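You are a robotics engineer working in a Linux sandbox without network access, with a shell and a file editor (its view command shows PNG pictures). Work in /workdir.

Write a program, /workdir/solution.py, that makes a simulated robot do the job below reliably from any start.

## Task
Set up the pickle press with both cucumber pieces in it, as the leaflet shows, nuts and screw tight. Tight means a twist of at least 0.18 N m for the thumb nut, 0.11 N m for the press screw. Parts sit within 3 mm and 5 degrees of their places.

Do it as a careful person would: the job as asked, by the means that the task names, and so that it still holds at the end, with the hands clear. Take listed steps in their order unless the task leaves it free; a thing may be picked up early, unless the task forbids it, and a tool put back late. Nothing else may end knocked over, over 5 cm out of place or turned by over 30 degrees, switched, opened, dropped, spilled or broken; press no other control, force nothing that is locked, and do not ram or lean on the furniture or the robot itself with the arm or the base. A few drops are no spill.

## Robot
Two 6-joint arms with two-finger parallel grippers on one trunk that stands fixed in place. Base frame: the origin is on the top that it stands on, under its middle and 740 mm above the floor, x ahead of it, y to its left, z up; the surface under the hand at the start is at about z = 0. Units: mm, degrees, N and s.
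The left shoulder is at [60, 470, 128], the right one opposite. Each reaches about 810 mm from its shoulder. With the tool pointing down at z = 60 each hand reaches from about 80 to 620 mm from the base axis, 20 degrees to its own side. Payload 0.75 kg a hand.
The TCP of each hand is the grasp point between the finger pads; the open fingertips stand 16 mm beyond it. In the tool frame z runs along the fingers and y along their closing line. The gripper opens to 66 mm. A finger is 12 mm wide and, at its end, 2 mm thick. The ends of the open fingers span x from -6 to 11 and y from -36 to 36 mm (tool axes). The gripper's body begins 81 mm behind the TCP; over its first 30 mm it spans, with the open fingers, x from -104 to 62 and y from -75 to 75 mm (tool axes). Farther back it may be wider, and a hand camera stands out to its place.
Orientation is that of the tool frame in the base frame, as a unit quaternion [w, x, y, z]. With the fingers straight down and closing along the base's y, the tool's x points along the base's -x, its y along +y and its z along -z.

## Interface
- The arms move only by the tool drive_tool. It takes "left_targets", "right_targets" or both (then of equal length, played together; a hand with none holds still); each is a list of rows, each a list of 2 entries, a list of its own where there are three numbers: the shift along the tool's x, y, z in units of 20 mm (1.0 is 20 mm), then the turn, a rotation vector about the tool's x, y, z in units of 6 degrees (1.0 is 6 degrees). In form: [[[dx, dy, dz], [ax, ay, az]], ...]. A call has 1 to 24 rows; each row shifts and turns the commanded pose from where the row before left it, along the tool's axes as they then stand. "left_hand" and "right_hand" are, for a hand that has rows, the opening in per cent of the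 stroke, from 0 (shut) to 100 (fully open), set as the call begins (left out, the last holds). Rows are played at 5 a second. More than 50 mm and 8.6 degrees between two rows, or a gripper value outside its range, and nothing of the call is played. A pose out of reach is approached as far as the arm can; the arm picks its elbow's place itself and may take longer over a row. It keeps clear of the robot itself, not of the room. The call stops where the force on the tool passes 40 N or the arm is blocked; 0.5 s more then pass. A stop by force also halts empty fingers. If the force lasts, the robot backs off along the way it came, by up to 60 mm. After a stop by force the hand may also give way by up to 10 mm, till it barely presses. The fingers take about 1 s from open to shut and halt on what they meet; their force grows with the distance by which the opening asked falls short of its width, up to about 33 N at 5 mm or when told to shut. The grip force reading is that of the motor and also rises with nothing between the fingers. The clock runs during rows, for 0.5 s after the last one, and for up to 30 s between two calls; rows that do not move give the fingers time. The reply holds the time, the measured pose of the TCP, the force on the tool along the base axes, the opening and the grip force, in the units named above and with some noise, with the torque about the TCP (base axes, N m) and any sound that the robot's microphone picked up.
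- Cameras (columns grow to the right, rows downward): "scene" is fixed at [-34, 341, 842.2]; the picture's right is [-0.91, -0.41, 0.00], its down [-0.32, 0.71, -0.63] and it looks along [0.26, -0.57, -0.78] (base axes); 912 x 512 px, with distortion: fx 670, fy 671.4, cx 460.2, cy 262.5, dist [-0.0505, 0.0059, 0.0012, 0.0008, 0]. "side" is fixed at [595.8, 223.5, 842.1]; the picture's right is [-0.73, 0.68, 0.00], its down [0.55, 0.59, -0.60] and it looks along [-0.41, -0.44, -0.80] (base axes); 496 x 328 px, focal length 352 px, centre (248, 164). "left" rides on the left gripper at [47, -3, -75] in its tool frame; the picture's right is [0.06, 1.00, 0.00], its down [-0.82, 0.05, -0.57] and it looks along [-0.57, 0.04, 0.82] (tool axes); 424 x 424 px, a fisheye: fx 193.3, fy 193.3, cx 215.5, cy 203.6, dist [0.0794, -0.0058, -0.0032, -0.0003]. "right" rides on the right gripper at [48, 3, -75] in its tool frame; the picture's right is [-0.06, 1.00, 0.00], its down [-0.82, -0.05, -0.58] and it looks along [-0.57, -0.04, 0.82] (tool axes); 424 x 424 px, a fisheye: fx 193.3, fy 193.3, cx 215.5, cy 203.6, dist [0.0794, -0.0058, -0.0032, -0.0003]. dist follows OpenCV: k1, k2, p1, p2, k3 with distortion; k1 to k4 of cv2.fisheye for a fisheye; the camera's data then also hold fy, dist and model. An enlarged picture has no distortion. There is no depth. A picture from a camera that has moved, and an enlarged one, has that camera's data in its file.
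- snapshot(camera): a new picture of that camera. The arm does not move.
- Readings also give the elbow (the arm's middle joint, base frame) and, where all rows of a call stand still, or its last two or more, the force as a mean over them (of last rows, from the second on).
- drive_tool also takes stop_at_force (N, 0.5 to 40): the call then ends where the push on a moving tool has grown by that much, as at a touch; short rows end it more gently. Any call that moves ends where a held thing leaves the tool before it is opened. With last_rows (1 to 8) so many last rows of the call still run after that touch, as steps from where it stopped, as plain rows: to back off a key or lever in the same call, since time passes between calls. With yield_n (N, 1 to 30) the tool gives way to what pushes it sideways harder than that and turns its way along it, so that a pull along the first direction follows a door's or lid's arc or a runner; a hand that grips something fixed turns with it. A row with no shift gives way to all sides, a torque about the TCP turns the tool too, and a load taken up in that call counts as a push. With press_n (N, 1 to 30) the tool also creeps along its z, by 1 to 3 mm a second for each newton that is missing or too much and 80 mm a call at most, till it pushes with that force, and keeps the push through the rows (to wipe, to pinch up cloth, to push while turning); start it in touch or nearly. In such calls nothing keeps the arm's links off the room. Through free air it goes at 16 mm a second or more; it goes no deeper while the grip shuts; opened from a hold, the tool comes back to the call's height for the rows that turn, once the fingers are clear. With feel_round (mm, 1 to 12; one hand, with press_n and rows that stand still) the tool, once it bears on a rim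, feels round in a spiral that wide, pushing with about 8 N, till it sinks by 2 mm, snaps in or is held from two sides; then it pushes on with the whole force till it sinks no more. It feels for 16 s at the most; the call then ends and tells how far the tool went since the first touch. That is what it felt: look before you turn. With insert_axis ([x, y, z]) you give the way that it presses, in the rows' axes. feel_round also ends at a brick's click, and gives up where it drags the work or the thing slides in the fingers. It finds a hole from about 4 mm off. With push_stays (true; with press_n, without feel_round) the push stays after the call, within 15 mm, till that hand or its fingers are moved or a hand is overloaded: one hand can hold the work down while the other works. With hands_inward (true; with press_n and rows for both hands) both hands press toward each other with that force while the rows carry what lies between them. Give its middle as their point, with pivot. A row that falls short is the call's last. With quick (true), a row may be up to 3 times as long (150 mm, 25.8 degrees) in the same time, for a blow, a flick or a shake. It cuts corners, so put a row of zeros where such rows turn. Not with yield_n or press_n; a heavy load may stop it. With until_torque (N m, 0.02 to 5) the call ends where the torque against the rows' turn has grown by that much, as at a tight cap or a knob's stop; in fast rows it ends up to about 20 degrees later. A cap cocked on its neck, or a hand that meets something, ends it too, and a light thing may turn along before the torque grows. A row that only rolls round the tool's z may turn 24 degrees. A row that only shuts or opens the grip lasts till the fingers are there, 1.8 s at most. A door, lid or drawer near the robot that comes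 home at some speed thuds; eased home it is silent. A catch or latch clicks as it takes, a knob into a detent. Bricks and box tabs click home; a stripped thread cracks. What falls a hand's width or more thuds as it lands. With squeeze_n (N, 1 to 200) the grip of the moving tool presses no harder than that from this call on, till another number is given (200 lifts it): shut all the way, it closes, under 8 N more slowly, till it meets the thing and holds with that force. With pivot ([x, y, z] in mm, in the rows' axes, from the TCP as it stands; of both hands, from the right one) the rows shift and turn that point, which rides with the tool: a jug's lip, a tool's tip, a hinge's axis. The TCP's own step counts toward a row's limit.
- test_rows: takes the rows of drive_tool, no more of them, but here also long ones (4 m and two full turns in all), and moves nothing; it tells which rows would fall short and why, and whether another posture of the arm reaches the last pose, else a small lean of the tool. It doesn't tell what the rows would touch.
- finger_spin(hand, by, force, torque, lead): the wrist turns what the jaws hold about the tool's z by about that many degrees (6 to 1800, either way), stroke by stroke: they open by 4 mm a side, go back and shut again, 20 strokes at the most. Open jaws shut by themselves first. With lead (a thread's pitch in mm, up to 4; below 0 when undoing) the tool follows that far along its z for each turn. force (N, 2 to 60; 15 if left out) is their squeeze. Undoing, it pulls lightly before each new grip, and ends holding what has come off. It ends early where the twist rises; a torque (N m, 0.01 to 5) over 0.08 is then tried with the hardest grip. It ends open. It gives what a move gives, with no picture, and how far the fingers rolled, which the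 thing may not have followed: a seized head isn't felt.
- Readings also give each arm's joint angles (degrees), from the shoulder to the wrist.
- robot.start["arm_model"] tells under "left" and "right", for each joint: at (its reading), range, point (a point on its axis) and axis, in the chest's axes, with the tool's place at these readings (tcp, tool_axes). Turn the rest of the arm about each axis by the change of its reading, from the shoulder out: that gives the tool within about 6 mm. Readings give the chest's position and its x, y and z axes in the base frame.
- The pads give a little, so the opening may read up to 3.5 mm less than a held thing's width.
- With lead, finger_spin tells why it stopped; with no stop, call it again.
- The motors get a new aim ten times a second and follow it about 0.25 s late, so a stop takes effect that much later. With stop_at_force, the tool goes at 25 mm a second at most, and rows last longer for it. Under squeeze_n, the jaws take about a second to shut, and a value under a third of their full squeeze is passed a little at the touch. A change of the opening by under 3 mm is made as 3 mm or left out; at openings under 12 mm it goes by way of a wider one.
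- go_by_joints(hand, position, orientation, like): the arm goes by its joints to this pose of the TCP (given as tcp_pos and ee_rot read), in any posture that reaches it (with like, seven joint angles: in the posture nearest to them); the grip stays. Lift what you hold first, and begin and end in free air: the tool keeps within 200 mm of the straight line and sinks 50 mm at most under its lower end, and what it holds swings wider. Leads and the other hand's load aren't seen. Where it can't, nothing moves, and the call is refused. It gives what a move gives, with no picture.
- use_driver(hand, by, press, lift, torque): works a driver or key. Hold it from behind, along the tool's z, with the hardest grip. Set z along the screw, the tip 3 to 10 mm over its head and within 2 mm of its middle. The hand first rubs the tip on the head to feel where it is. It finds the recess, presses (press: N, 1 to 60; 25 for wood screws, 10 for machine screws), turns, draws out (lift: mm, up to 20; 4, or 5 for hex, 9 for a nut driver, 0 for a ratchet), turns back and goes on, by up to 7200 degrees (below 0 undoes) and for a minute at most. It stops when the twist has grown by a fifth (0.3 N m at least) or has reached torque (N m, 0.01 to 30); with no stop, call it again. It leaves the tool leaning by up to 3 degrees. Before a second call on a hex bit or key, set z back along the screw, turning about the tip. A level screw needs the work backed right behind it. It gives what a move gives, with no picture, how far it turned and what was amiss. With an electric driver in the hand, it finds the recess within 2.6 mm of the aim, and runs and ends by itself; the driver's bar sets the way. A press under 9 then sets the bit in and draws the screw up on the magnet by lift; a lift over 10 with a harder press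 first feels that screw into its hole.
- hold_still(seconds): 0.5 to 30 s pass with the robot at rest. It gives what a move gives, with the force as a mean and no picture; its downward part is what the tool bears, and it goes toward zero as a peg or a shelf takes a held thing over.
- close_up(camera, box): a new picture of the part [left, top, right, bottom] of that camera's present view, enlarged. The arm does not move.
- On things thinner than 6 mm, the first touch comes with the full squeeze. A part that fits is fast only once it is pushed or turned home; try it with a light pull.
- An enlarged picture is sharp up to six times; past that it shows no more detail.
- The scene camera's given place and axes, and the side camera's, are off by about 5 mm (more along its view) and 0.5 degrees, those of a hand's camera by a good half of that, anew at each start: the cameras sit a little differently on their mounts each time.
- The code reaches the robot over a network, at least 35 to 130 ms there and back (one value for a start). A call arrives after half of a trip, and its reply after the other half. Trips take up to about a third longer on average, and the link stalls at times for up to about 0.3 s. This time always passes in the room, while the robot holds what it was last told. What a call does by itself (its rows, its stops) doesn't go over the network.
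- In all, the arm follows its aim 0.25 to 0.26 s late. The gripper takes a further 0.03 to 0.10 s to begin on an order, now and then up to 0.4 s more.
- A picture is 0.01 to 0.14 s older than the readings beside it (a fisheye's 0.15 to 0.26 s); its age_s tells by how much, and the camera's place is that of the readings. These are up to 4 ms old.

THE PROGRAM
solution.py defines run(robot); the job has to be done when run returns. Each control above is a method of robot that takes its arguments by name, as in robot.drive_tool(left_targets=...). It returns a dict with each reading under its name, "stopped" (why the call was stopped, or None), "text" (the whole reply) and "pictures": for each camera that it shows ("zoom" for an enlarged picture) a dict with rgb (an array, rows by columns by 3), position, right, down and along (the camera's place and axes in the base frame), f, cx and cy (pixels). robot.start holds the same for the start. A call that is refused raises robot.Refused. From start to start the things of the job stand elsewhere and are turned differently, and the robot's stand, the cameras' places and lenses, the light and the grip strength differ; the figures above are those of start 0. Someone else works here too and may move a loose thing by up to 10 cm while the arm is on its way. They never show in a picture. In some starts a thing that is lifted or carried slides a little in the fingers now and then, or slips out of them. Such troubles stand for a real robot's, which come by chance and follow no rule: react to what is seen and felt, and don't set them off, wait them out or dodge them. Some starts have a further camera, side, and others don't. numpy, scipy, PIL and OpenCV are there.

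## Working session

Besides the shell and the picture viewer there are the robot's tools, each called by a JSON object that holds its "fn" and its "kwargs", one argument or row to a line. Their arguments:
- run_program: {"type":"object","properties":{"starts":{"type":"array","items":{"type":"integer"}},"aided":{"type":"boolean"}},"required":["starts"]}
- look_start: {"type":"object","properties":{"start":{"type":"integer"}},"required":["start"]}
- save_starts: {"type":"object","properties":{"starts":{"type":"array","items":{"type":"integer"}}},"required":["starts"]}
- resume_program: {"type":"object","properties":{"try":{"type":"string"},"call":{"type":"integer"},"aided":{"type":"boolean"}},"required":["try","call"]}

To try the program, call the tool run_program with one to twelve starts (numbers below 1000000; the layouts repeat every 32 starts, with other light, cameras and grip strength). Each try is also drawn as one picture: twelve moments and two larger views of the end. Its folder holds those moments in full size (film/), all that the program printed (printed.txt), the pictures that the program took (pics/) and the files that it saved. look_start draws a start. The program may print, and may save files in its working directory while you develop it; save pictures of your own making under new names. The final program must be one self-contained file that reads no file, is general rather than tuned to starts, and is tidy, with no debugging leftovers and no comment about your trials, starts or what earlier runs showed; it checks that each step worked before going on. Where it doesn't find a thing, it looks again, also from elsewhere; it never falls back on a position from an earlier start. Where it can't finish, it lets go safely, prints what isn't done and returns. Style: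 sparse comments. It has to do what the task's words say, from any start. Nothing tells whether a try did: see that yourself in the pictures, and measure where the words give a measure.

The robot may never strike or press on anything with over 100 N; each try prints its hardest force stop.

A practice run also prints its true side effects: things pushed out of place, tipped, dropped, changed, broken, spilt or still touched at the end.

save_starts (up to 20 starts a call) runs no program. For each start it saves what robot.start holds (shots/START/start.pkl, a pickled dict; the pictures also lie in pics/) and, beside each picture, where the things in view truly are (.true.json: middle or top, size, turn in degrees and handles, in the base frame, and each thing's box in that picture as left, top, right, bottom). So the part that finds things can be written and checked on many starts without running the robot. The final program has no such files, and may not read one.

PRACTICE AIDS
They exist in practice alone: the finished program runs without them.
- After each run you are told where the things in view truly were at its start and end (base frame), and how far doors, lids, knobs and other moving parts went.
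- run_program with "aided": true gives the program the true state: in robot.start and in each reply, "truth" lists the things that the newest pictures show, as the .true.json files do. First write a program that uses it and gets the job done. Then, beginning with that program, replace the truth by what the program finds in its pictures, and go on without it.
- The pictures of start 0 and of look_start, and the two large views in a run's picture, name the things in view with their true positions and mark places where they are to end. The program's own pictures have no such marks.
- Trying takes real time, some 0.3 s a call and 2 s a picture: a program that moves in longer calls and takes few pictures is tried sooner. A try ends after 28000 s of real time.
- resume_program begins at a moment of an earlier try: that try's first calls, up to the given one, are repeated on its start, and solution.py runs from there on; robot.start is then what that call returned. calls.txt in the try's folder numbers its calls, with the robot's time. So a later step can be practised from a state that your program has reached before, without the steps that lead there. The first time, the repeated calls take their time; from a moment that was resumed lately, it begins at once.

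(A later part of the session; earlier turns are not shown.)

```bash
cd /workdir && cat dev/x.py && cat runs/019_start32/log.txt | cut -c1-260 | head -80; wc -l src/*.py dev/*.py
```

```text
room=job.room; arm=job.arms[0]; nut=arm.held
def say(tag): log(tag,arm.T[:3,3],'q5',arm.q[5].round(1),'lag',(arm.aim-arm.q),'w',arm.width,'F',arm.force,'M',arm.reply['right_ft_torque'],arm.reply['right_finger_force'])
def roll(to,**k):
    d=to-arm.aim[5]; n=int(abs(d)/23.5)+1
    ok=arm.drive([[[0,0,0],[0,0,d/n/6]]]*n+[STILL],**k)
    if ok: arm.aim=arm.aim+np.eye(6)[5]*d
    return ok
say('begin'); arm.held=None
arm.go(shift(z=-2)@arm.T,learn=False); say('pre')
for k in range(7):
    ok=roll(160,until_torque=0.15); say('turn')
    v=arm.look(); z=arm.magnify(v,apply(nut.T,nut.skin())); nut.T=flat(*nut.p,0); job.refit([v,z],nut,[(nut.T,vec(2,2,3,.3,.3,.1),4)])
    if not ok: break
    arm.fingers(38); say('open')
    roll(-160); say('back')
    arm.fingers(0,squeeze_n=12); say('shut')
    arm.go(shift(z=-1.5)@arm.T,learn=False)
checkpoint(job,'tighten_nuts')
for k in range(6):
    arm.drive([[[0,0,0],[0,0,0.5]]]+[STILL]*2); arm.aim[5]+=3; say('more')
arm.fingers(40); arm.lift(40); arm.look()
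[   0.0] begin [394.54 -81.11 138.28] q5 -7.1 lag [ 0.05 -3.31  0.8  -0.01 -0.55  0.26] w 26.0 F [6.6 7.8 0.6] M [-0.01, 0.03, 0.02] 31.2
[ 302.5] pre [394.53 -80.93 138.07] q5 -7.1 lag [ 0.04 -3.3   1.28  0.11 -0.96 -0.03] w 26.0 F [6.5 8.4 1.3] M [-0.07, 0.12, 0.01] 31.2
[ 305.0] turn [394.23 -79.52 137.44] q5 159.9 lag [-0.04 -2.98  0.63 -0.02 -0.05  0.11] w 25.9 F [ 5.6  6.9 -2. ] M [0.11, -0.11, 0.03] 31.3
[ 305.0]   refit #200 True nut [394.55 -79.31 117.8 ] h-0.0 t0.0 s0.53/32 TRUE [394.0, -80.0, 124.0] -176.0
[ 306.5] open [394.03 -79.73 137.84] q5 159.9 lag [-0.04 -2.89  0.54 -0.02 -0.04  0.11] w 37.9 F [ 4.5  6.  -0.1] M [0.13, -0.1, 0.03] 0.1
[ 310.2] back [393.03 -81.72 137.96] q5 -159.8 lag [-0.05 -2.7   0.22  0.16 -0.34 -0.23] w 37.9 F [-0.8 -1.1 -2.8] M [0.11, -0.11, 0.01] 0.1
[ 311.8] shut [392.63 -81.51 139.36] q5 -159.8 lag [-0.05 -2.66  0.43  0.04 -0.57 -0.17] w 27.0 F [-1.2 -1.5 -0.4] M [0.12, -0.08, 0.01] 11.4
[ 317.2] turn [390.92 -81.81 138.76] q5 159.8 lag [-0.14 -2.27  0.44  0.01 -0.53  0.19] w 26.2 F [5.  6.1 1.8] M [-0.07, 0.21, 0.08] 11.7
[ 317.2]   refit #207 True nut [391.01 -81.78 113.63] h-0.0 t0.1 s0.76/47 TRUE [391.0, -81.0, 122.0] -142.0
[ 318.8] open [391.02 -81.43 137.87] q5 160.0 lag [-0.16 -2.24  0.23  0.02 -0.21 -0.  ] w 38.2 F [4.9 6.2 0.9] M [-0.1, 0.06, 0.01] 0.1
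[ 322.4] back [391.5  -82.63 138.56] q5 -159.6 lag [-0.08 -2.13  0.16  0.14 -0.31 -0.4 ] w 38.2 F [-0.8 -1.3 -2.3] M [0.09, -0.07, -0.02] 0.0
[ 324.2] shut [390.44 -81.51 138.66] q5 -160.1 lag [-0.19 -2.08  0.09 -0.02 -0.19  0.14] w 26.5 F [-1.8 -0.6 -0.3] M [0.13, -0.09, 0.0] 10.6
[ 329.1] turn [390.33 -81.6  138.35] q5 159.8 lag [-0.16 -1.75  0.62  0.03 -0.36  0.17] w 26.3 F [0.7 2.2 0. ] M [0.14, 0.04, 0.08] 9.9
[ 329.1]   refit #214 True nut [390.06 -82.68 111.62] h-0.0 t0.0 s0.80/51 TRUE [391.0, -81.0, 121.0] -106.0
[ 330.7] open [390.53 -81.91 138.25] q5 159.9 lag [-0.1  -1.72  0.56 -0.02 -0.33  0.07] w 38.3 F [3.4 4.6 1.6] M [-0.02, -0.01, 0.02] 0.1
[ 334.3] back [390.5  -83.14 136.36] q5 -159.5 lag [-0.1  -1.71  0.17  0.2  -0.21 -0.51] w 38.3 F [-1.  -0.6 -1.1] M [0.07, -0.05, -0.03] 0.1
[ 336.1] shut [389.21 -82.43 136.66] q5 -159.9 lag [-0.18 -1.69  0.18 -0.01 -0.31 -0.12] w 26.6 F [-0.9 -0.4  0.6] M [0.04, 0.07, 0.06] 11.1
[ 341.0] turn [387.6  -82.73 134.86] q5 159.8 lag [-0.2  -1.48  0.51 -0.12 -0.58  0.23] w 26.3 F [0.3 3.9 2.8] M [-0.01, 0.01, 0.06] 10.0
[ 341.0]   refit #221 True nut [387.47 -83.15 111.08] h-0.0 t0.0 s0.82/51 TRUE [388.0, -82.0, 120.0] -70.0
[ 342.6] open [388.59 -83.14 134.76] q5 160.0 lag [-0.15 -1.51  0.55  0.04 -0.52  0.05] w 38.3 F [-2.1 -1.1 -0.1] M [0.03, -0.02, -0.01] 0.1
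[ 346.2] back [388.75 -84.56 134.16] q5 -159.6 lag [-0.05 -1.49  0.39  0.07 -0.64 -0.38] w 38.3 F [-2.  -1.3 -1.3] M [-0.05, 0.0, 0.0] 0.1
[ 348.0] shut [386.98 -82.85 134.56] q5 -160.1 lag [-0.21 -1.49  0.47 -0.22 -0.67  0.07] w 26.6 F [-3.9 -2.6  0.2] M [0.16, -0.07, -0.01] 10.9
[ 353.0] turn [385.58 -84.03 131.69] q5 159.6 lag [-0.13 -1.39  0.48 -0.17 -0.7   0.42] w 26.6 F [-3.  -2.4  1.2] M [0.05, -0.02, 0.03] 10.0
[ 353.0]   refit #228 True nut [385.73 -83.42 110.13] h-0.0 t0.0 s0.85/53 TRUE [386.0, -82.0, 119.0] -34.0
[ 354.5] open [386.08 -84.43 131.7 ] q5 160.0 lag [-0.12 -1.38  0.47 -0.01 -0.68  0.02] w 37.6 F [-0.1 -1.   0.1] M [0.01, 0.09, 0.06] 0.0
[ 358.1] back [386.86 -84.15 130.78] q5 -159.8 lag [-0.09 -1.39  0.31  0.04 -0.31 -0.2 ] w 37.6 F [1.8 2.7 1.2] M [-0.1, 0.04, 0.02] 0.1
[ 360.0] shut [385.57 -82.85 130.78] q5 -159.9 lag [-0.28 -1.4   0.33 -0.01 -0.28 -0.11] w 26.5 F [-2.2 -1.  -0.6] M [0.05, 0.01, 0.04] 11.5
[ 364.8] turn [386.07 -82.66 128.07] q5 159.4 lag [-0.19 -1.34  0.61 -0.04 -0.17  0.57] w 26.3 F [4.4 5.6 3.5] M [-0.02, 0.03, -0.01] 10.3
[ 364.8]   refit #235 True nut [385.65 -84.02 108.54] h-0.0 t0.0 s0.81/51 TRUE [386.0, -82.0, 118.0] 3.0
[ 366.4] open [386.35 -83.07 127.86] q5 159.6 lag [-0.17 -1.37  0.61  0.05 -0.21  0.4 ] w 38.3 F [2.  2.3 1.9] M [0.09, -0.01, 0.01] 0.1
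[ 370.1] back [385.94 -84.68 126.98] q5 -160.0 lag [-0.07 -1.38  0.45  0.01 -0.47  0.04] w 38.3 F [ 0.3 -0.6  0. ] M [-0.04, 0.03, 0.0] 0.0
[ 372.1] shut [384.97 -83.54 126.69] q5 -160.2 lag [-0.2  -1.36  0.35 -0.09 -0.3   0.21] w 26.6 F [-3.1 -2.6 -0.6] M [0.17, -0.13, 0.04] 10.5
[ 377.3] turn [384.03 -83.67 124.59] q5 159.5 lag [-0.16 -1.21  0.55 -0.16 -0.44  0.5 ] w 26.3 F [1.6 3.6 4.5] M [-0.07, 0.04, 0.09] 9.7
[ 377.3]   refit #242 True nut [383.83 -84.32 107.41] h-0.0 t0.0 s0.82/51 TRUE [384.0, -83.0, 117.0] 39.0
[ 378.9] open [384.44 -84.16 124.59] q5 159.6 lag [-0.14 -1.19  0.51 -0.04 -0.43  0.38] w 38.3 F [-1.  -0.3  0.6] M [0.11, 0.0, 0.01] 0.0
[ 382.6] back [384.84 -84.77 124.3 ] q5 -159.9 lag [-0.13 -1.23  0.52  0.13 -0.51 -0.14] w 38.3 F [-2.1 -3.1  0. ] M [0.07, -0.07, -0.06] 0.1
[ 385.2] shut [384.84 -84.87 124.19] q5 -160.2 lag [-0.1  -1.26  0.55  0.09 -0.55  0.24] w 0.0 F [-1.2 -2.  -0.3] M [0.09, -0.03, 0.0] 14.3
[ 387.2] == checkpoint tighten_nuts call 247
[ 388.5] more [384.53 -85.38 121.41] q5 -158.0 lag [-0.1  -0.91  0.7   0.13 -0.57  0.72] w 0.0 F [-0.8  0.   1. ] M [0.1, -0.1, 0.03] 14.4
[ 389.7] more [384.53 -85.68 120.41] q5 -154.7 lag [-0.09 -0.94  0.57  0.17 -0.49  0.42] w 0.0 F [-0.5 -1.2 -0.1] M [0.09, -0.12, 0.04] 14.6
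[ 390.9] more [384.5  -85.79 120.1 ] q5 -151.8 lag [-0.07 -0.94  0.5   0.14 -0.44  0.57] w 0.0 F [1.9 2.  1.4] M [-0.15, 0.13, -0.01] 14.2
[ 392.2] more [384.42 -85.78 119.6 ] q5 -148.8 lag [-0.09 -0.98  0.48  0.16 -0.43  0.56] w 0.0 F [2.2 3.2 1.9] M [-0.09, 0.1, -0.03] 14.2
[ 393.5] more [384.52 -85.98 119.21] q5 -146.0 lag [-0.09 -0.98  0.41  0.23 -0.37  0.7 ] w 0.0 F [2.1 2.2 2. ] M [-0.12, 0.07, 0.02] 14.5
[ 394.7] more [384.42 -85.89 119.11] q5 -142.8 lag [-0.08 -1.    0.42  0.16 -0.38  0.5 ] w 0.0 F [ 1.3 -0.7  1. ] M [-0.06, 0.03, 0.01] 14.3
[ 406.6] wall 211
  261 src/10_geom.py
  192 src/20_parts.py
  131 src/30_fit.py
  112 src/40_find.py
  262 src/50_arm.py
  106 src/60_survey.py
  119 src/70_plan.py
  174 src/80_handle.py
   85 src/90_steps.py
   84 dev/ba0.py
    5 dev/build.py
   89 dev/core.py
   74 dev/hooks.py
   45 dev/lib0.py
    9 dev/mont.py
   18 dev/plantest.py
    5 dev/show.py
    2 dev/sub.py
   17 dev/trial.py
   11 dev/truth.py
   56 dev/vis0.py
   21 dev/x.py
 1878 total
```

```bash
cd /workdir && cat src/10_geom.py src/20_parts.py
```

```text
"""Assembles the pickle press: dish, cucumbers, lid, yoke, thumb nuts, press screw.

Poses are 4 x 4 matrices in the base frame; lengths are in mm, angles in degrees.
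"""
import itertools
from collections import namedtuple
from functools import lru_cache

import cv2
import numpy as np
from scipy.spatial.transform import Rotation

norm = np.linalg.norm


class Failed(Exception):
    """A step cannot be carried on."""


class Retry(Exception):
    """The part is not where it was thought to be; its step begins again."""


# ---------------------------------------------------------------- geometry

def vec(*v):
    return np.array(v, float)


def unit(v):
    return v / (norm(v, axis=-1, keepdims=True) + 1e-12)


def pose(p=(0, 0, 0), R=None):
    T = np.eye(4)
    T[:3, 3] = p
    if R is not None:
        T[:3, :3] = R
    return T


def shift(x=0, y=0, z=0):
    return pose((x, y, z))


def turn(x=0, y=0, z=0):
    return pose(R=cv2.Rodrigues(np.radians(vec(x, y, z)))[0])


def inv(T):
    return pose(-T[:3, :3].T @ T[:3, 3], T[:3, :3].T)


def apply(T, P):
    return np.asarray(P, float) @ T[:3, :3].T + T[:3, 3]


def rotvec(R):
    return np.degrees(Rotation.from_matrix(R[:3, :3]).as_rotvec())


def nudge(T, twist):
    """T moved by twist[:3] and turned about its own origin by twist[3:], both in base axes."""
    return pose(T[:3, 3] + twist[:3], (turn(*twist[3:]) @ T)[:3, :3])


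def between(A, B):
    """The twist that nudges A onto B."""
    return np.r_[B[:3, 3] - A[:3, 3], rotvec(B[:3, :3] @ A[:3, :3].T)]


def blend(A, B, share):
    return nudge(A, between(A, B) * share)


def angle(a, b):
    return np.degrees(np.arctan2(norm(np.cross(a, b)), np.dot(a, b)))


def heading(v):
    return np.degrees(np.arctan2(v[1], v[0]))


def tilt(T):
    return angle(T[:3, 2], (0, 0, 1))


def flat(x, y, z, yaw):
    return shift(x, y, z) @ turn(z=yaw)


def apart(A, B):
    return norm(A[:2, 3] - B[:2, 3])


def halves(T):
    return [T, T @ turn(z=180)]


def nearest(poses, T):
    return min(poses, key=lambda P: norm(between(P, T)))


def around(p, reach):
    return p[0] - reach, p[0] + reach, p[1] - reach, p[1] + reach


DOWN = turn(y=180)

# ---------------------------------------------------------------- arm kinematics

UPPER, CRANK, FORE, HAND = 300.0, 60.0, 300.0, 199.7
Q_LOW = vec(-170, -100, 19, -120, 10, -168)
Q_HIGH = vec(170, 67, 172, 120, 122, 168)


def chain(shoulder, q):
    """Tool pose, and the axis of each joint with a point on it."""
    A = pose(shoulder) @ turn(z=q[0])
    E = A @ turn(y=q[1]) @ shift(CRANK, 0, UPPER) @ turn(y=q[2])
    W = E @ shift(z=FORE) @ turn(z=q[3]) @ turn(y=q[4])
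    T = W @ turn(z=q[5]) @ shift(z=HAND)
    axes = np.array([A[:3, 2], A[:3, 1], A[:3, 1], E[:3, 2], W[:3, 1], W[:3, 2]])
    points = np.array([shoulder, shoulder, E[:3, 3], W[:3, 3], W[:3, 3], W[:3, 3]])
    return T, axes, points


def twists(shoulder, q):
    """The tool's twist for a degree of each joint."""
    T, axes, points = chain(shoulder, q)
    return np.hstack([np.radians(np.cross(axes, T[:3, 3] - points)), axes]).T


def joints(shoulder, T):
    """Joint angles for a tool pose, elbow up; out of reach the elbow comes out straight."""
    w = T[:3, 3] - HAND * T[:3, 2] - shoulder
    r, upper, crank = norm(w[:2]), np.hypot(UPPER, CRANK), np.arctan2(CRANK, UPPER)
    bend = np.arccos(np.clip((w @ w - upper ** 2 - FORE ** 2) / (2 * upper * FORE), -1, 1))
    lean = np.arctan2(r, w[2]) - np.arctan2(FORE * np.sin(bend), upper + FORE * np.cos(bend))
    q = np.degrees([np.arctan2(w[1], w[0]), lean - crank, bend + crank])
    M = (turn(z=q[0]) @ turn(y=q[1] + q[2]))[:3, :3].T @ T[:3, :3]
    wrist = np.arctan2(M[1, 2], M[0, 2]), np.arccos(np.clip(M[2, 2], -1, 1)), np.arctan2(M[2, 1], -M[2, 0])
    return np.r_[q, np.degrees(wrist)]


class Rig:
    """How an arm and its camera truly lie: joint offsets (6), sag (2) and camera mount (6)."""

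    SIGMA = vec(1.5, 1.0, 1.5, 4.0, 2.5, 3.0, 0.8, 0.8, 3.0, 3.0, 3.0, 0.5, 0.5, 0.5)

    def __init__(self, shoulder, mount):
        self.shoulder, self.mount = shoulder, mount
        self.x, self.mean, self.sigma = np.zeros(14), np.zeros(14), self.SIGMA.copy()

    def levers(self, q):
        _, _, points = chain(self.shoulder, q)
        return norm(points[3, :2] - points[1, :2]) / 400 - 1, norm(points[3, :2] - points[2, :2]) / 300 - 1

    def offsets(self, q):
        d = self.x[:6].copy()
        d[1:3] += self.x[6:8] * self.levers(q)
        return d

    def tool(self, q):
        return chain(self.shoulder, q + self.offsets(q))[0]

    def solve(self, T):
        q = joints(self.shoulder, T)
        return q - self.offsets(q)

    def eye(self):
        """The camera in the tool frame; its mount error turns about the TCP."""
        return pose(self.x[8:11]) @ turn(*self.x[11:]) @ self.mount

    def jacobian(self, q):
        """The camera's twist for each of the 14 figures."""
        T, axes, points = chain(self.shoulder, q + self.offsets(q))
        c, R = (T @ self.eye())[:3, 3], T[:3, :3].T
        J = np.hstack([np.radians(np.cross(axes, c - points)), axes])
        sag = J[1:3] * vec(*self.levers(q))[:, None]
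        return np.vstack([J, sag, np.hstack([R, 0 * R]), np.hstack([np.radians(np.cross(R, c - T[:3, 3])), R])]).T


# ---------------------------------------------------------------- cameras

def camera_pose(picture):
    u, _, vt = np.linalg.svd(np.stack([picture["right"], picture["down"], picture["along"]], 1))
    return pose(picture["position"], u @ vt)


def sample(image, uv):
    grid = uv.reshape(len(uv), -1, 2).astype(np.float32)
    out = cv2.remap(image, grid[..., 0], grid[..., 1], cv2.INTER_LINEAR, borderMode=cv2.BORDER_REPLICATE)
    return out.reshape(uv.shape[:-1] + image.shape[2:])


class View:
    """One picture and where it was taken from."""

    def __init__(self, picture, rig=None, q=None, width=0.0, gain=None):
        self.f = vec(picture["f"], picture.get("fy", picture["f"]))
        self.c = vec(picture["cx"], picture["cy"]) - 0.5
        self.model, self.k = picture.get("model"), picture.get("dist")
        self.rig, self.q, self.width, self.read = rig, q, width, camera_pose(picture)
        self.slack, self.colours = np.zeros(6), None
        rgb = np.asarray(picture["rgb"], np.float32)
        self.gain = self._white(rgb) if gain is None else gain
        self.rgb = rgb * self.gain
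        self.size = vec(rgb.shape[1], rgb.shape[0])
        self.place()
        self.mask = self.finger_mask()

    @staticmethod
    def _white(rgb):
        px = rgb[::3, ::3].reshape(-1, 3)
        top = px.max(1)
        grey = px[(top > 70) & (top < 235) & (np.ptp(px, axis=1) < 0.22 * top)]
        if len(grey) < 200:
            return np.ones(3, np.float32)
        return np.median(grey.mean(1, keepdims=True) / grey, axis=0).astype(np.float32)

    def place(self):
        self.T = nudge(self.rig.tool(self.q) @ self.rig.eye() if self.rig else self.read, self.slack)
        self.origin = self.T[:3, 3]
        self.tool = self.T @ inv(self.rig.eye()) if self.rig else None

    def project(self, P):
        x, y, z = np.moveaxis((np.asarray(P, float) - self.origin) @ self.T[:3, :3], -1, 0)
        k = self.k
        if self.model == "fisheye":
            r = np.hypot(x, y) + 1e-9
            t = np.arctan2(r, z)
            s = np.minimum(t * t, 2.0)
            g = t * (1 + s * (k[0] + s * (k[1] + s * (k[2] + s * k[3])))) / r
            u, v = x * g, y * g
        else:
            z = np.maximum(z, 1e-3)
            u, v = x / z, y / z
            if k is not None:
                s = np.minimum(u * u + v * v, 2.0)
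                g = 1 + s * (k[0] + s * (k[1] + s * k[4]))
                u, v = (u * g + 2 * k[2] * u * v + k[3] * (s + 2 * u * u),
                        v * g + 2 * k[3] * u * v + k[2] * (s + 2 * v * v))
        return np.stack([u, v], -1) * self.f + self.c

    def inside(self, uv, margin=2):
        ok = ((uv > margin) & (uv < self.size - 1 - margin)).all(-1)
        if self.model == "fisheye":
            ok &= norm(uv - self.c, axis=-1) < 1.19 * self.f[0] - margin
        return ok

    def finger_mask(self, grow=3):
        """True where the fingers or the gripper's rail fill the picture."""
        mask = np.zeros(self.rgb.shape[:2], np.uint8)
        if self.rig:
            for piece in gripper_pieces(self.width):
                uv = np.clip(self.project(apply(self.tool, piece)), -2e4, 2e4)
                cv2.fillConvexPoly(mask, cv2.convexHull(np.round(uv).astype(np.int32)), 1)
            size = 2 * int(grow * max(1, self.f[0] / 300)) + 1
            mask = cv2.dilate(mask, np.ones((size, size), np.uint8))
        return mask


# ---------------------------------------------------------------- the parts

BASE_TOP, SEAT_Z, SEAT_TOP, SHOULDER_Z, STUD_TOP, POST_X = 20.0, 22.0, 28.0, 92.0, 124.0, 90.0
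DISH_L, DISH_W, DISH_H, DISH_WALL, DISH_FLOOR = 130.0, 85.0, 50.0, 3.0, 4.0
CUCUMBER_R, LID_H, YOKE_H, NUT_H, STAND_H = 15.0, 30.0, 16.0, 16.0, 22.0
KNOB_HALF, SCREW_TIP = 10.0, -50.0

# Solids are upright prisms: length, width, corner radius, bottom, top, x of the middle, wall.
SOLIDS = {
    "frame": [(224, 130, 2, 0, BASE_TOP, 0, 0), (147, 102, 12, BASE_TOP, SEAT_TOP, 0, 6)]
    + [(16, 16, 8, BASE_TOP, SHOULDER_Z, x, 0) for x in (-POST_X, POST_X)]
    + [(8, 8, 4, SHOULDER_Z, STUD_TOP, x, 0) for x in (-POST_X, POST_X)],
    "dish": [(DISH_L, DISH_W, 10, 0, DISH_H, 0, DISH_WALL), (DISH_L, DISH_W, 10, 0, DISH_FLOOR, 0, 0)],
    "cucumber": [(30, 30, 15, -50, 50, 0, 0)],
    "lid": [(118, 73, 8, 0, 8, 0, 0), (28, 28, 14, 8, LID_H, 0, 0)],
    "yoke": [(216, 34, 1, 0, YOKE_H, 0, 0)],
    "nut": [(28, 28, 14, 0, NUT_H, 0, 0)],
    "screw": [(41, 41, 20.5, -KNOB_HALF, KNOB_HALF, 0, 0), (10, 10, 5, SCREW_TIP, -KNOB_HALF, 0, 0)],
    "stand": [(48, 48, 1, 0, STAND_H, 0, 0)],
    "board": [(100, 112, 1, 0, 9, 0, 0)],
    "cartridge": [(54, 54, 27, 0, 75, 0, 0)],
}


def prism_distance(P, solid):
    length, width, r, bottom, top, x, wall = solid
    a, b = np.abs(P[..., 0] - x) - length / 2 + r, np.abs(P[..., 1]) - width / 2 + r
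    side = np.hypot(np.maximum(a, 0), np.maximum(b, 0)) + np.minimum(np.maximum(a, b), 0) - r
    if wall:
        side = np.abs(side + wall / 2) - wall / 2
    up = np.maximum(bottom - P[..., 2], P[..., 2] - top)
    return np.hypot(np.maximum(side, 0), np.maximum(up, 0)) + np.minimum(np.maximum(side, up), 0)


@lru_cache(maxsize=None)
def rim_points(length, width, r, step=4.0):
    """Points round a rounded rectangle, with their outward normals."""
    points, normals = [], []
    for k in range(4):
        a, b = (length / 2, width / 2) if k % 2 == 0 else (width / 2, length / 2)
        n, m = int(2 * (b - r) / step), (int(np.clip(r / 2, 4, 7)) if r > 2.5 else 0)
        arc = (np.arange(m) + 0.5) * np.pi / 2 / max(m, 1)
        out = np.column_stack([np.cos(arc), np.sin(arc), 0 * arc])
        side = np.column_stack([np.full(n, a), ((np.arange(n) + 0.5) / max(n, 1) * 2 - 1) * (b - r), np.zeros(n)])
        R = turn(z=90 * k)
        points.append(apply(R, np.vstack([side, vec(a - r, b - r, 0) + r * out])))
        normals.append(apply(R, np.vstack([np.tile(vec(1, 0, 0), (n, 1)), out])))
    return np.vstack(points), np.vstack(normals)


# An edge is (points, tangents, outward directions, look); the look says what changes across it.

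def loop(length, width, r, z, look, x=0.0):
    P, N = rim_points(length, width, r)
    return P + (x, 0, z), np.cross((0, 0, 1), N), N, look


def ring(r, z, look, x=0.0):
    return loop(2 * r, 2 * r, r, z, look, x)


def outline(eye, length, width, r, bottom, top, look):
    P, T, N, _ = loop(length, width, r, 0, look)
    near = ((eye - P) * N).sum(1) > 0
    if eye[2] < bottom:
        near = ~near
    P[:, 2] = np.where(near, bottom, top)
    return P, T, N, look


def end_arc(eye, r, z, outward, look):
    """The half of an end face's rim that is part of the outline."""
    P, T, N, _ = ring(r, z, look)
    keep = (unit(eye - P) * N).sum(1) * np.sign((z - eye[2]) * outward) > 0.12
    return P[keep], T[keep], unit(N[keep] + (0, 0, outward)), look


def flanks(eye, r, bottom, top, look, x=0.0):
    d = eye[:2] - (x, 0)
    z = np.linspace(bottom, top, max(3, int((top - bottom) / 3)) if norm(d) > 1.3 * r else 0)
    a = np.arctan2(d[1], d[0]) + np.arccos(min(1, r / (norm(d) + 1e-9))) * np.repeat([1, -1], len(z))
    N = np.column_stack([np.cos(a), np.sin(a), 0 * a])
    return r * N + np.column_stack([0 * a + x, 0 * a, np.tile(z, 2)]), np.tile(vec(0, 0, 1), (len(a), 1)), N, look


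def edges_of(kind, eye):
    if kind == "frame":
        studs = [e for x in (-POST_X, POST_X)
                 for e in (flanks(eye, 4, SHOULDER_Z + 3, STUD_TOP - 2, "steel", x), ring(3, STUD_TOP, "steel", x))]
        return [outline(eye, 224, 130, 1, 0, BASE_TOP, "wood")] + studs
    if kind == "dish":
        return [loop(DISH_L - 2.4, DISH_W - 2.4, 8.8, DISH_H - 0.8, "bead")]
    if kind == "cucumber":
        return [flanks(eye, 14.7, -48, 48, "green")] + [
            end_arc(eye, 14.7, 49.8 * s, s, "green") for s in (-1, 1)]
    if kind == "lid":
        return [outline(eye, 117.2, 72.2, 8, 0, 8, "wood"), ring(10.5, LID_H, "disc")]
    if kind == "yoke":
        return [outline(eye, 215.6, 33.6, 1, 0, YOKE_H, "wood"), ring(6, YOKE_H, "hole"), ring(12, YOKE_H, "insert")] + [
            ring(4.6, YOKE_H, "hole", x) for x in (-POST_X, POST_X)]
    if kind == "nut":
        return [ring(13.85, NUT_H, "brass"), ring(4.37, NUT_H, "bore")]
    if kind == "screw":
        return [flanks(eye, 5, SCREW_TIP + 6, -KNOB_HALF - 2, "steel"), end_arc(eye, 3.6, SCREW_TIP, -1, "steel"),
                flanks(eye, 20.3, 3 - KNOB_HALF, KNOB_HALF - 3, "red")] + [
            end_arc(eye, 19, KNOB_HALF * s, s, "red") for s in (-1, 1)]
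    if kind == "stand":
        return [outline(eye, 48, 48, 1, 0, STAND_H, "wood"), ring(6.2, STAND_H, "hole")]
    if kind == "cartridge":
        return [ring(27, 75, "disc")]
    return [outline(eye, 100, 112, 1, 0, 8, "brass")]


# Weights of red, green and blue that give a value which rises outward across the edge.
LOOKS = {
    "wood": (-1, 0, 1), "hole": (1, 0, 0), "bore": (0.5, 0.5, -0.7), "disc": (1, 0, -1), "insert": (0, -0.6, 1),
    "green": (1, -1, 0), "red": (-1, 1, 0), "brass": (-0.5, -0.5, 1), "dark": (0.4, 0.3, 0.3), "bead": (1, 0, -0.6),
}

RESTING = vec(30, 30, 0.3, 0.15, 0.15, 20)


class Thing:
    def __init__(self, kind, T, sigma=RESTING, solids=None):
        self.kind, self.T, self.sigma, self.solids = kind, T, sigma, solids or SOLIDS[kind]
        self.axes = np.eye(3)  # of sigma, which says how far a fit may move the thing
        self.score, self.support, self.seen = 0.0, 0.0, 0

    @property
    def p(self):
        return self.T[:3, 3]

    def distance(self, P):
        Q = apply(inv(self.T), P)
        return np.min([prism_distance(Q, s) for s in self.solids], axis=0)

    def edges(self, origin):
        return edges_of(self.kind, apply(inv(self.T), origin))

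    def skin(self):
        """Points on the surface, in the thing's own frame."""
        return np.vstack([rim_points(length, width, r, 14)[0][::1 + (r > 2.5)] + (x, 0, z)
                          for length, width, r, bottom, top, x, _ in self.solids
                          for z in np.linspace(bottom, top, 2 + int((top - bottom) / 25))])


# The finger's cross-section along the tool's z: z, x from, x to, y from, y to (y from the pad).
FINGER = np.array([(16, -1, 9.5, 0, 2), (-35, -22, 19, 6, 21), (-48, -27, 29, 8, 25), (-60, -31, 27, 9, 25),
                   (-72, -22, 23, 10, 25)], float)


def finger_points(width, side, low=-72.0, high=16.0, step=6.0):
    z = np.linspace(low, high, int((high - low) / step) + 1)
    x0, x1, y0, y1 = (np.interp(z, FINGER[::-1, 0], FINGER[::-1, k]) for k in (1, 2, 3, 4))
    return np.vstack([np.column_stack([x0 + (x1 - x0) * a, side * (width / 2 + y), z])
                      for a in np.linspace(0, 1, 4) for y in (y0, y1)])


def gripper_pieces(width):
    rail = np.array([(x, y, z) for x, z in ((-22, -66), (22, -74)) for y in (-75, -30, 0, 30, 75)], float)
    return [finger_points(width, s, *span) for s in (-1, 1) for span in ((-35, 16), (-72, -36))] + [rail]


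# The rest of the hand as balls (x, y, z, radius): rail, the two cameras, motor and wrist.
BODY = np.array([(0, y, -99, 23) for y in (-56, -28, 0, 28, 56)] + [(48, 0, -82, 17), (30, 0, -105, 20)]
                + [(x, y, -116, 22) for x in (-84, -50) for y in (-5, 5)] + [(0, 0, z, 38) for z in (-130, -165, -200)], float)


@lru_cache(maxsize=64)
def hand_balls(width):
    fingers = np.vstack([finger_points(width, s, step=9.0) for s in (-1, 1)])
    return np.vstack([np.column_stack([fingers, np.zeros(len(fingers))]), BODY])


class Fingers(Thing):
    """The open fingers, whose outline shows where the camera sits on the hand."""

    def __init__(self, view):
        super().__init__("fingers", view.tool, vec(4, 4, 4, 1e-3, 1e-3, 1e-3), [(1, 1, 0, 0, 1, 0, 0)])
        self.width = view.width

    def edges(self, origin):
        lines = (((8.5, 0.2, 16), (0, 0.2, 16), (0, -1, 0.5)), ((-1.4, 0.45, 14), (-17, 5.3, -24), (-1, -1, 0)),
                 ((9.8, 2.5, 14), (16.6, 15.1, -20), (1, 1, 0)))
        out = []
        for side, (a, b, n) in itertools.product((-1, 1), lines):
            mirror = vec(1, side, 1)
            P = (np.linspace(a, b, 14) + (0, self.width / 2, 0)) * mirror
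            out.append((P, np.tile(unit(P[1] - P[0]), (14, 1)), np.tile(unit(vec(*n)) * mirror, (14, 1)), "dark"))
        return out
```

```bash
cd /workdir && cat src/50_arm.py
```

```text
# ---------------------------------------------------------------- the room

class Room:
    """What is known to stand round the robot."""

    def __init__(self):
        self.parts, self.frame = [], None
        self.fixtures = [Thing("trunk", pose(), solids=[(104, 104, 52, 0, 70, 0, 0), (64, 64, 32, 0, 900, 0, 0)])] + [
            Thing("mount", shift(60, y, 0), solids=[(205, 205, 60, 0, 22, 0, 0), (140, 140, 70, 0, 150, 0, 0),
                                                    (110, 90, 5, 0, 80, -110, 0)]) for y in (-470, 470)]

    def all(self, kind):
        return [t for t in self.parts if t.kind == kind]

    def without(self, *things):
        return [t for t in self.parts if t not in things]

    def edge(self):
        """The room is known to be free only a little beyond the parts and the right arm's mount."""
        return min([t.p[1] for t in self.parts] + [-470]) - 92

    def gaps(self, balls, skip=()):
        """For each obstacle, how far each set of balls keeps from it; the last is the leaflet's possible place."""
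        P, r = balls[..., :3], balls[..., 3]
        x, y, z = np.moveaxis(P, -1, 0)
        gaps = [t.distance(P) for t in self.without(*skip) + self.fixtures]
        gaps.append(y - self.edge())
        fx, fy = self.frame.p[:2] if self.frame else (np.inf, 0)
        gaps.append(np.maximum.reduce([(fx + 88 - x) * 0.89 + z * 0.45, np.abs(y - fy) - 300, z - 270]))
        return np.minimum((np.array(gaps) - r).min(-1), 1e3)


# ---------------------------------------------------------------- moving an arm

STILL = [[0, 0, 0], [0, 0, 0]]
OPEN = 66.0
# By how much a joint's aim has to lead it, going backward and forward; its growth with reach; how far it may vary.
LAG = np.array([(-0.17, -2.22, -0.6, 0, -0.2, 0), (0.14, -0.2, 0.15, 0, -0.2, 0)])
LAG_REACH = np.array([(0, -2.1, 0, 0, 0, 0), (0, -1.1, 0, 0, 0, 0)])
LAG_RANGE = vec(0.25, 0.7, 0.8, 0.3, 0.6, 0.2)
WRIST = np.arange(6) > 2  # these joints stick and slip by coarse steps
ROUGH, FAIR, FINE = vec(2, 2, 3, 2, 2, 2), vec(0.8, 0.8, 1.5, 1, 1, 1), vec(0.4, 0.4, 1.5, 1, 1, 2)


class Arm:
    """One arm. Its joints lag behind their aim by friction and sag, which are learned as it goes."""

    def __init__(self, robot, name, room):
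        self.robot, self.name, self.room = robot, name, room
        self.side = 1 if name == "left" else -1
        self.shoulder = vec(60, 470 * self.side, 128)
        self.held = self.grasp = self.gain = None
        self.read(robot.start)
        self.rig = Rig(self.shoulder, inv(chain(self.shoulder, self.q)[0]) @ camera_pose(robot.start["pictures"][name]))
        self.aim, self.aim_known = self.q.copy(), False
        self.lag, self.way = LAG.copy(), np.zeros(6)

    def read(self, reply):
        self.reply, self.width = reply, float(reply[self.name + "_gripper_width"])
        self.force = vec(*reply[self.name + "_force"])
        q = np.delete(reply[self.name + "_joint angles"], 2) * vec(-self.side, 1, 1, -self.side, 1, -self.side)
        tcp = pose(reply[self.name + "_tcp_pos"], Rotation.from_quat(np.roll(reply[self.name + "_ee_rot"], -1)).as_matrix())
        J = twists(self.shoulder, q)
        self.q = q + np.linalg.solve(J.T @ J + np.eye(6), J.T @ between(chain(self.shoulder, q)[0], tcp))
        if self.held:
            self.held.T = self.T @ inv(self.grasp)

    @property
    def T(self):
        return self.rig.tool(self.q)

    def reaches(self, T, margin=0.0):
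        q = self.rig.solve(T)
        return bool(np.all((q > Q_LOW + margin) & (q < Q_HIGH - margin))) and self.elbow_room(q) > 0

    def elbow_room(self, q):
        """How far the top of the upper arm, which swings back for near poses, keeps from the room's edge."""
        return self.shoulder[1] + UPPER * np.sin(np.radians(q[1])) * np.sin(np.radians(q[0])) - 32 - self.room.edge()

    def balls(self, q, load):
        """The hand with its load and the forearm, as balls."""
        T, _, points = chain(self.shoulder, q + self.rig.offsets(q))
        centres = np.vstack([apply(T, load[:, :3]), np.linspace(points[3], points[2], 5)[1:]])
        return np.column_stack([centres, np.r_[load[:, 3], 28, 28, 28, 35]])

    def load(self, width):
        if not self.held:
            return hand_balls(width)
        skin = apply(inv(self.grasp), self.held.skin())
        return np.vstack([hand_balls(width), np.column_stack([skin, np.zeros(len(skin))])])

    def drive(self, rows, **options):
        for first in range(0, len(rows), 24):
            self.read(self.robot.drive_tool(**{self.name + "_targets": rows[first:first + 24]}, **options))
            if self.reply["stopped"]:
                self.forget_aim()
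                return False
        return True

    def lags(self, q):
        return self.lag + LAG_REACH * self.rig.levers(q)[0]

    def forget_aim(self):
        self.aim, self.aim_known, self.way = self.q + self.lags(self.q).mean(0), False, np.zeros(6)

    def regain_aim(self):
        """In free air: gives the arm an absolute aim again."""
        if not self.aim_known:
            aim = self.q + self.lags(self.q).mean(0)
            T = chain(self.shoulder, aim)[0]
            try:
                reply = self.robot.go_by_joints(
                    hand=self.name, position=T[:3, 3].tolist(), like=list(self.reply[self.name + "_joint angles"]),
                    orientation=np.roll(Rotation.from_matrix(T[:3, :3]).as_quat(), 1).tolist())
            except self.robot.Refused:
                return
            self.aim, self.aim_known = aim, True
            self.read(reply)

    def rows_along(self, aims, pace):
        """Rows that take the aim through these joint angles, at no more than pace mm a row."""
        dense = [self.aim]
        for q in aims:
            dense += list(np.linspace(dense[-1], q, 2 + int(np.abs(q - dense[-1]).max() / 3))[1:])
        poses = [chain(self.shoulder, q)[0] for q in dense]
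        steps = np.array([between(A, B) for A, B in zip(poses, poses[1:])])
        cost = np.max([norm(steps[:, :3], axis=1) / pace, norm(steps[:, 3:], axis=1) / 7.5,
                       np.abs(np.diff(dense, axis=0)).max(1) / 9], axis=0)
        total = np.r_[0, np.cumsum(cost + 1e-9)]
        rows, A = [], poses[0]
        for s in np.linspace(0, total[-1], 2 + int(total[-1]))[1:]:
            B = chain(self.shoulder, np.array([np.interp(s, total, column) for column in np.transpose(dense)]))[0]
            step, A = inv(A) @ B, B
            rows.append([(step[:3, 3] / 20).tolist(), (rotvec(step) / 6).tolist()])
        self.aim = dense[-1]
        return rows

    def play(self, legs, pace=40, still=2, learn=True, opening=None, **options):
        """Takes the joints through the legs' angles; tells whether nothing stopped the arm."""
        at, used, rows = self.q.copy(), WRIST.copy(), []
        for leg in legs:
            aims = []
            for q in leg:
                moves = np.abs(q - at) > 0.02
                self.way[moves], at[moves] = np.sign(q - at)[moves], q[moves]
                used |= moves
                aims.append(np.where(used, at + np.choose(self.way > 0, self.lags(at)), self.aim))
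            rows += self.rows_along(aims, pace) + [STILL]
        if opening is not None:
            options[self.name + "_hand"] = float(np.clip(100 * opening / OPEN, 0, 100))
        if not self.drive(rows + [STILL] * (still - 1), **options):
            return False
        if learn and self.aim_known:
            share = np.where(WRIST, 0.25, 0.8 * used * np.array([self.way < 0, self.way > 0]))
            self.lag = np.clip(self.lag + share * (at - self.q), LAG - LAG_RANGE, LAG + LAG_RANGE)
        return True

    def line(self, A, B):
        steps = 1 + int(max(norm(between(A, B)[:3]) / 8, norm(between(A, B)[3:]) / 4))
        return [self.rig.solve(self.within_reach(blend(A, B, s))) for s in np.linspace(0, 1, steps + 1)[1:]]

    def within_reach(self, T):
        """T, moved toward the shoulder or away from it as far as the arm needs."""
        inward = np.r_[unit((self.shoulder - T[:3, 3] + HAND * T[:3, 2])[:2]), 0]
        for _ in range(200):
            q = self.rig.solve(T)
            if q[2] > Q_LOW[2] and self.elbow_room(q) > 0:
                break
            T = shift(*inward * (1.5 if q[2] <= Q_LOW[2] else -3)) @ T
        return T

    def leaning(self, T):
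        """T, leaned about the TCP as far as the arm needs to reach it with ease."""
        axis = np.cross(unit((T[:3, 3] - self.shoulder) * (1, 1, 0)), (0, 0, 1))
        poses = [nudge(T, np.r_[0, 0, 0, axis * lean]) for lean in sorted(range(-30, 31, 3), key=abs)]
        return next((P for P in poses if self.reaches(P, 8)), self.within_reach(T))

    def go(self, *poses, **options):
        return self.play([self.line(A, B) for A, B in zip((self.T,) + poses, poses)], **options)

    def miss(self, T, tip):
        """The twist that is lacking to T, and the twist that each joint gives, both at a point of the tool."""
        J, lever = twists(self.shoulder, self.q), self.T[:3, :3] @ tip
        J[:3] += np.radians(np.cross(J[3:].T, lever)).T
        return between(self.T @ pose(tip), T @ pose(tip)), J

    def settle(self, T, tolerance, rounds=6, tip=vec(0, 0, 16)):
        """Small moves, each by those joints that promise the least error, until the tool is at T."""
        for left in range(rounds, -1, -1):
            error, J = self.miss(T, tip)
            error, J, options = error / tolerance, J / tolerance[:, None], []
            if np.abs(error).max() < 1 or not left:
                return bool(np.abs(error).max() < 1)
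            for use in itertools.product((0, 1), repeat=6):
                K = J * use
                dq = np.linalg.solve(K.T @ K + 1e-3 * np.eye(6), K.T @ error)
                jitter = np.where(WRIST, 0.15, 0.04 + 0.08 * np.ptp(LAG, axis=0) * (dq * self.way < 0))
                options.append((norm(error - K @ dq) ** 2 + norm(K * jitter) ** 2, dq))
            if not self.play([[self.q + min(options[1:], key=lambda o: o[0])[1]]]):
                return False

    def dip(self, T, tip):
        """A short move of a point of the tool to its place in T, with the wrist held still."""
        error, J = self.miss(T, tip)
        step = np.r_[np.linalg.solve(J[:3, :3], error[:3]), 0, 0, 0]
        return self.play([[self.q + step * share for share in (0.5, 1)]], pace=5, learn=False)

    def route(self, T, width):
        """The lowest way up, over and down to T that keeps clear of everything."""
        here, load, best = self.T, self.load(width), None
        for z in np.arange(min(max(here[2, 3], T[2, 3]), 260), 345, 20):
            A, B = (self.within_reach(shift(z=max(0, z - P[2, 3])) @ P) for P in (here, T))
            a, b = self.rig.solve(A), self.rig.solve(B)
            over = list(np.linspace(a, b, 2 + int(np.abs(b - a).max() / 3)))[1:]
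            legs = [self.line(here, A)] * int(apart(here, A) + A[2, 3] - here[2, 3] > 3) + [over]
            legs += [self.line(B, T)] * int(B[2, 3] > T[2, 3])
            path = [self.q] + [q for leg in legs for q in leg]
            balls = np.array([self.balls(q, load) for q in path])
            gaps = np.vstack([self.room.gaps(balls, [self.held]), (balls[..., 2] - balls[..., 3]).min(1)])
            need = np.minimum(24, np.minimum(gaps[:, 0], gaps[:, -1]) - 3)
            lack = max((need - gaps.min(1)).max(), 10 * np.max(path[1:] - Q_HIGH), -5 - min(map(self.elbow_room, path)))
            if best is None or lack < best[0] - 1:
                best = lack, legs
            if lack <= 0:
                break
        return best[1]

    def travel(self, T, opening=None, still=2):
        self.regain_aim()
        legs = self.route(T, max(self.width, opening or 0))
        return self.play(legs, pace=32 if self.held else 45, still=still, opening=opening)

    def lift(self, height, **options):
        return self.go(shift(z=height) @ self.T, **options)

    def fingers(self, opening, **options):
        self.drive([STILL] * 2, **{self.name + "_hand": float(np.clip(100 * opening / OPEN, 0, 100))}, **options)

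    def look(self):
        view = View(self.robot.snapshot(camera=self.name)["pictures"][self.name], self.rig, self.q, self.width)
        self.gain = view.gain
        return view

    def magnify(self, view, points):
        """An enlarged picture of that part of the view which holds the points."""
        uv = np.clip(view.project(points), 0, view.size - 1)
        half = np.clip(np.ptp(uv, axis=0).max() / 2 + 8, 36, 150)
        middle = np.clip((uv.min(0) + uv.max(0)) / 2, half, view.size - 1 - half)
        reply = self.robot.close_up(camera=self.name, box=[int(v) for v in np.r_[middle - half, middle + half]])
        return View(reply["pictures"]["zoom"], self.rig, self.q, self.width, self.gain)

    def vantage(self, point, distance, yaw=0.0, sway=0.0):
        """A clear pose with the point in the open part of the picture; the tool leans if it has to."""
        outward, load = heading(point - self.shoulder), self.load(OPEN)
        for lean, extra, more in itertools.product(sorted(range(-35, 50, 7), key=abs), (0, 40), (0, 30, -30)):
            R = turn(z=outward) @ turn(y=-lean) @ turn(x=sway) @ turn(z=yaw + more) @ DOWN
            T = pose(point) @ R @ shift(-35, 0, -distance - extra)
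            if self.reaches(T, 8) and self.room.gaps(self.balls(self.rig.solve(T), load), [self.held]).min() > 15:
                return T
        return None
```

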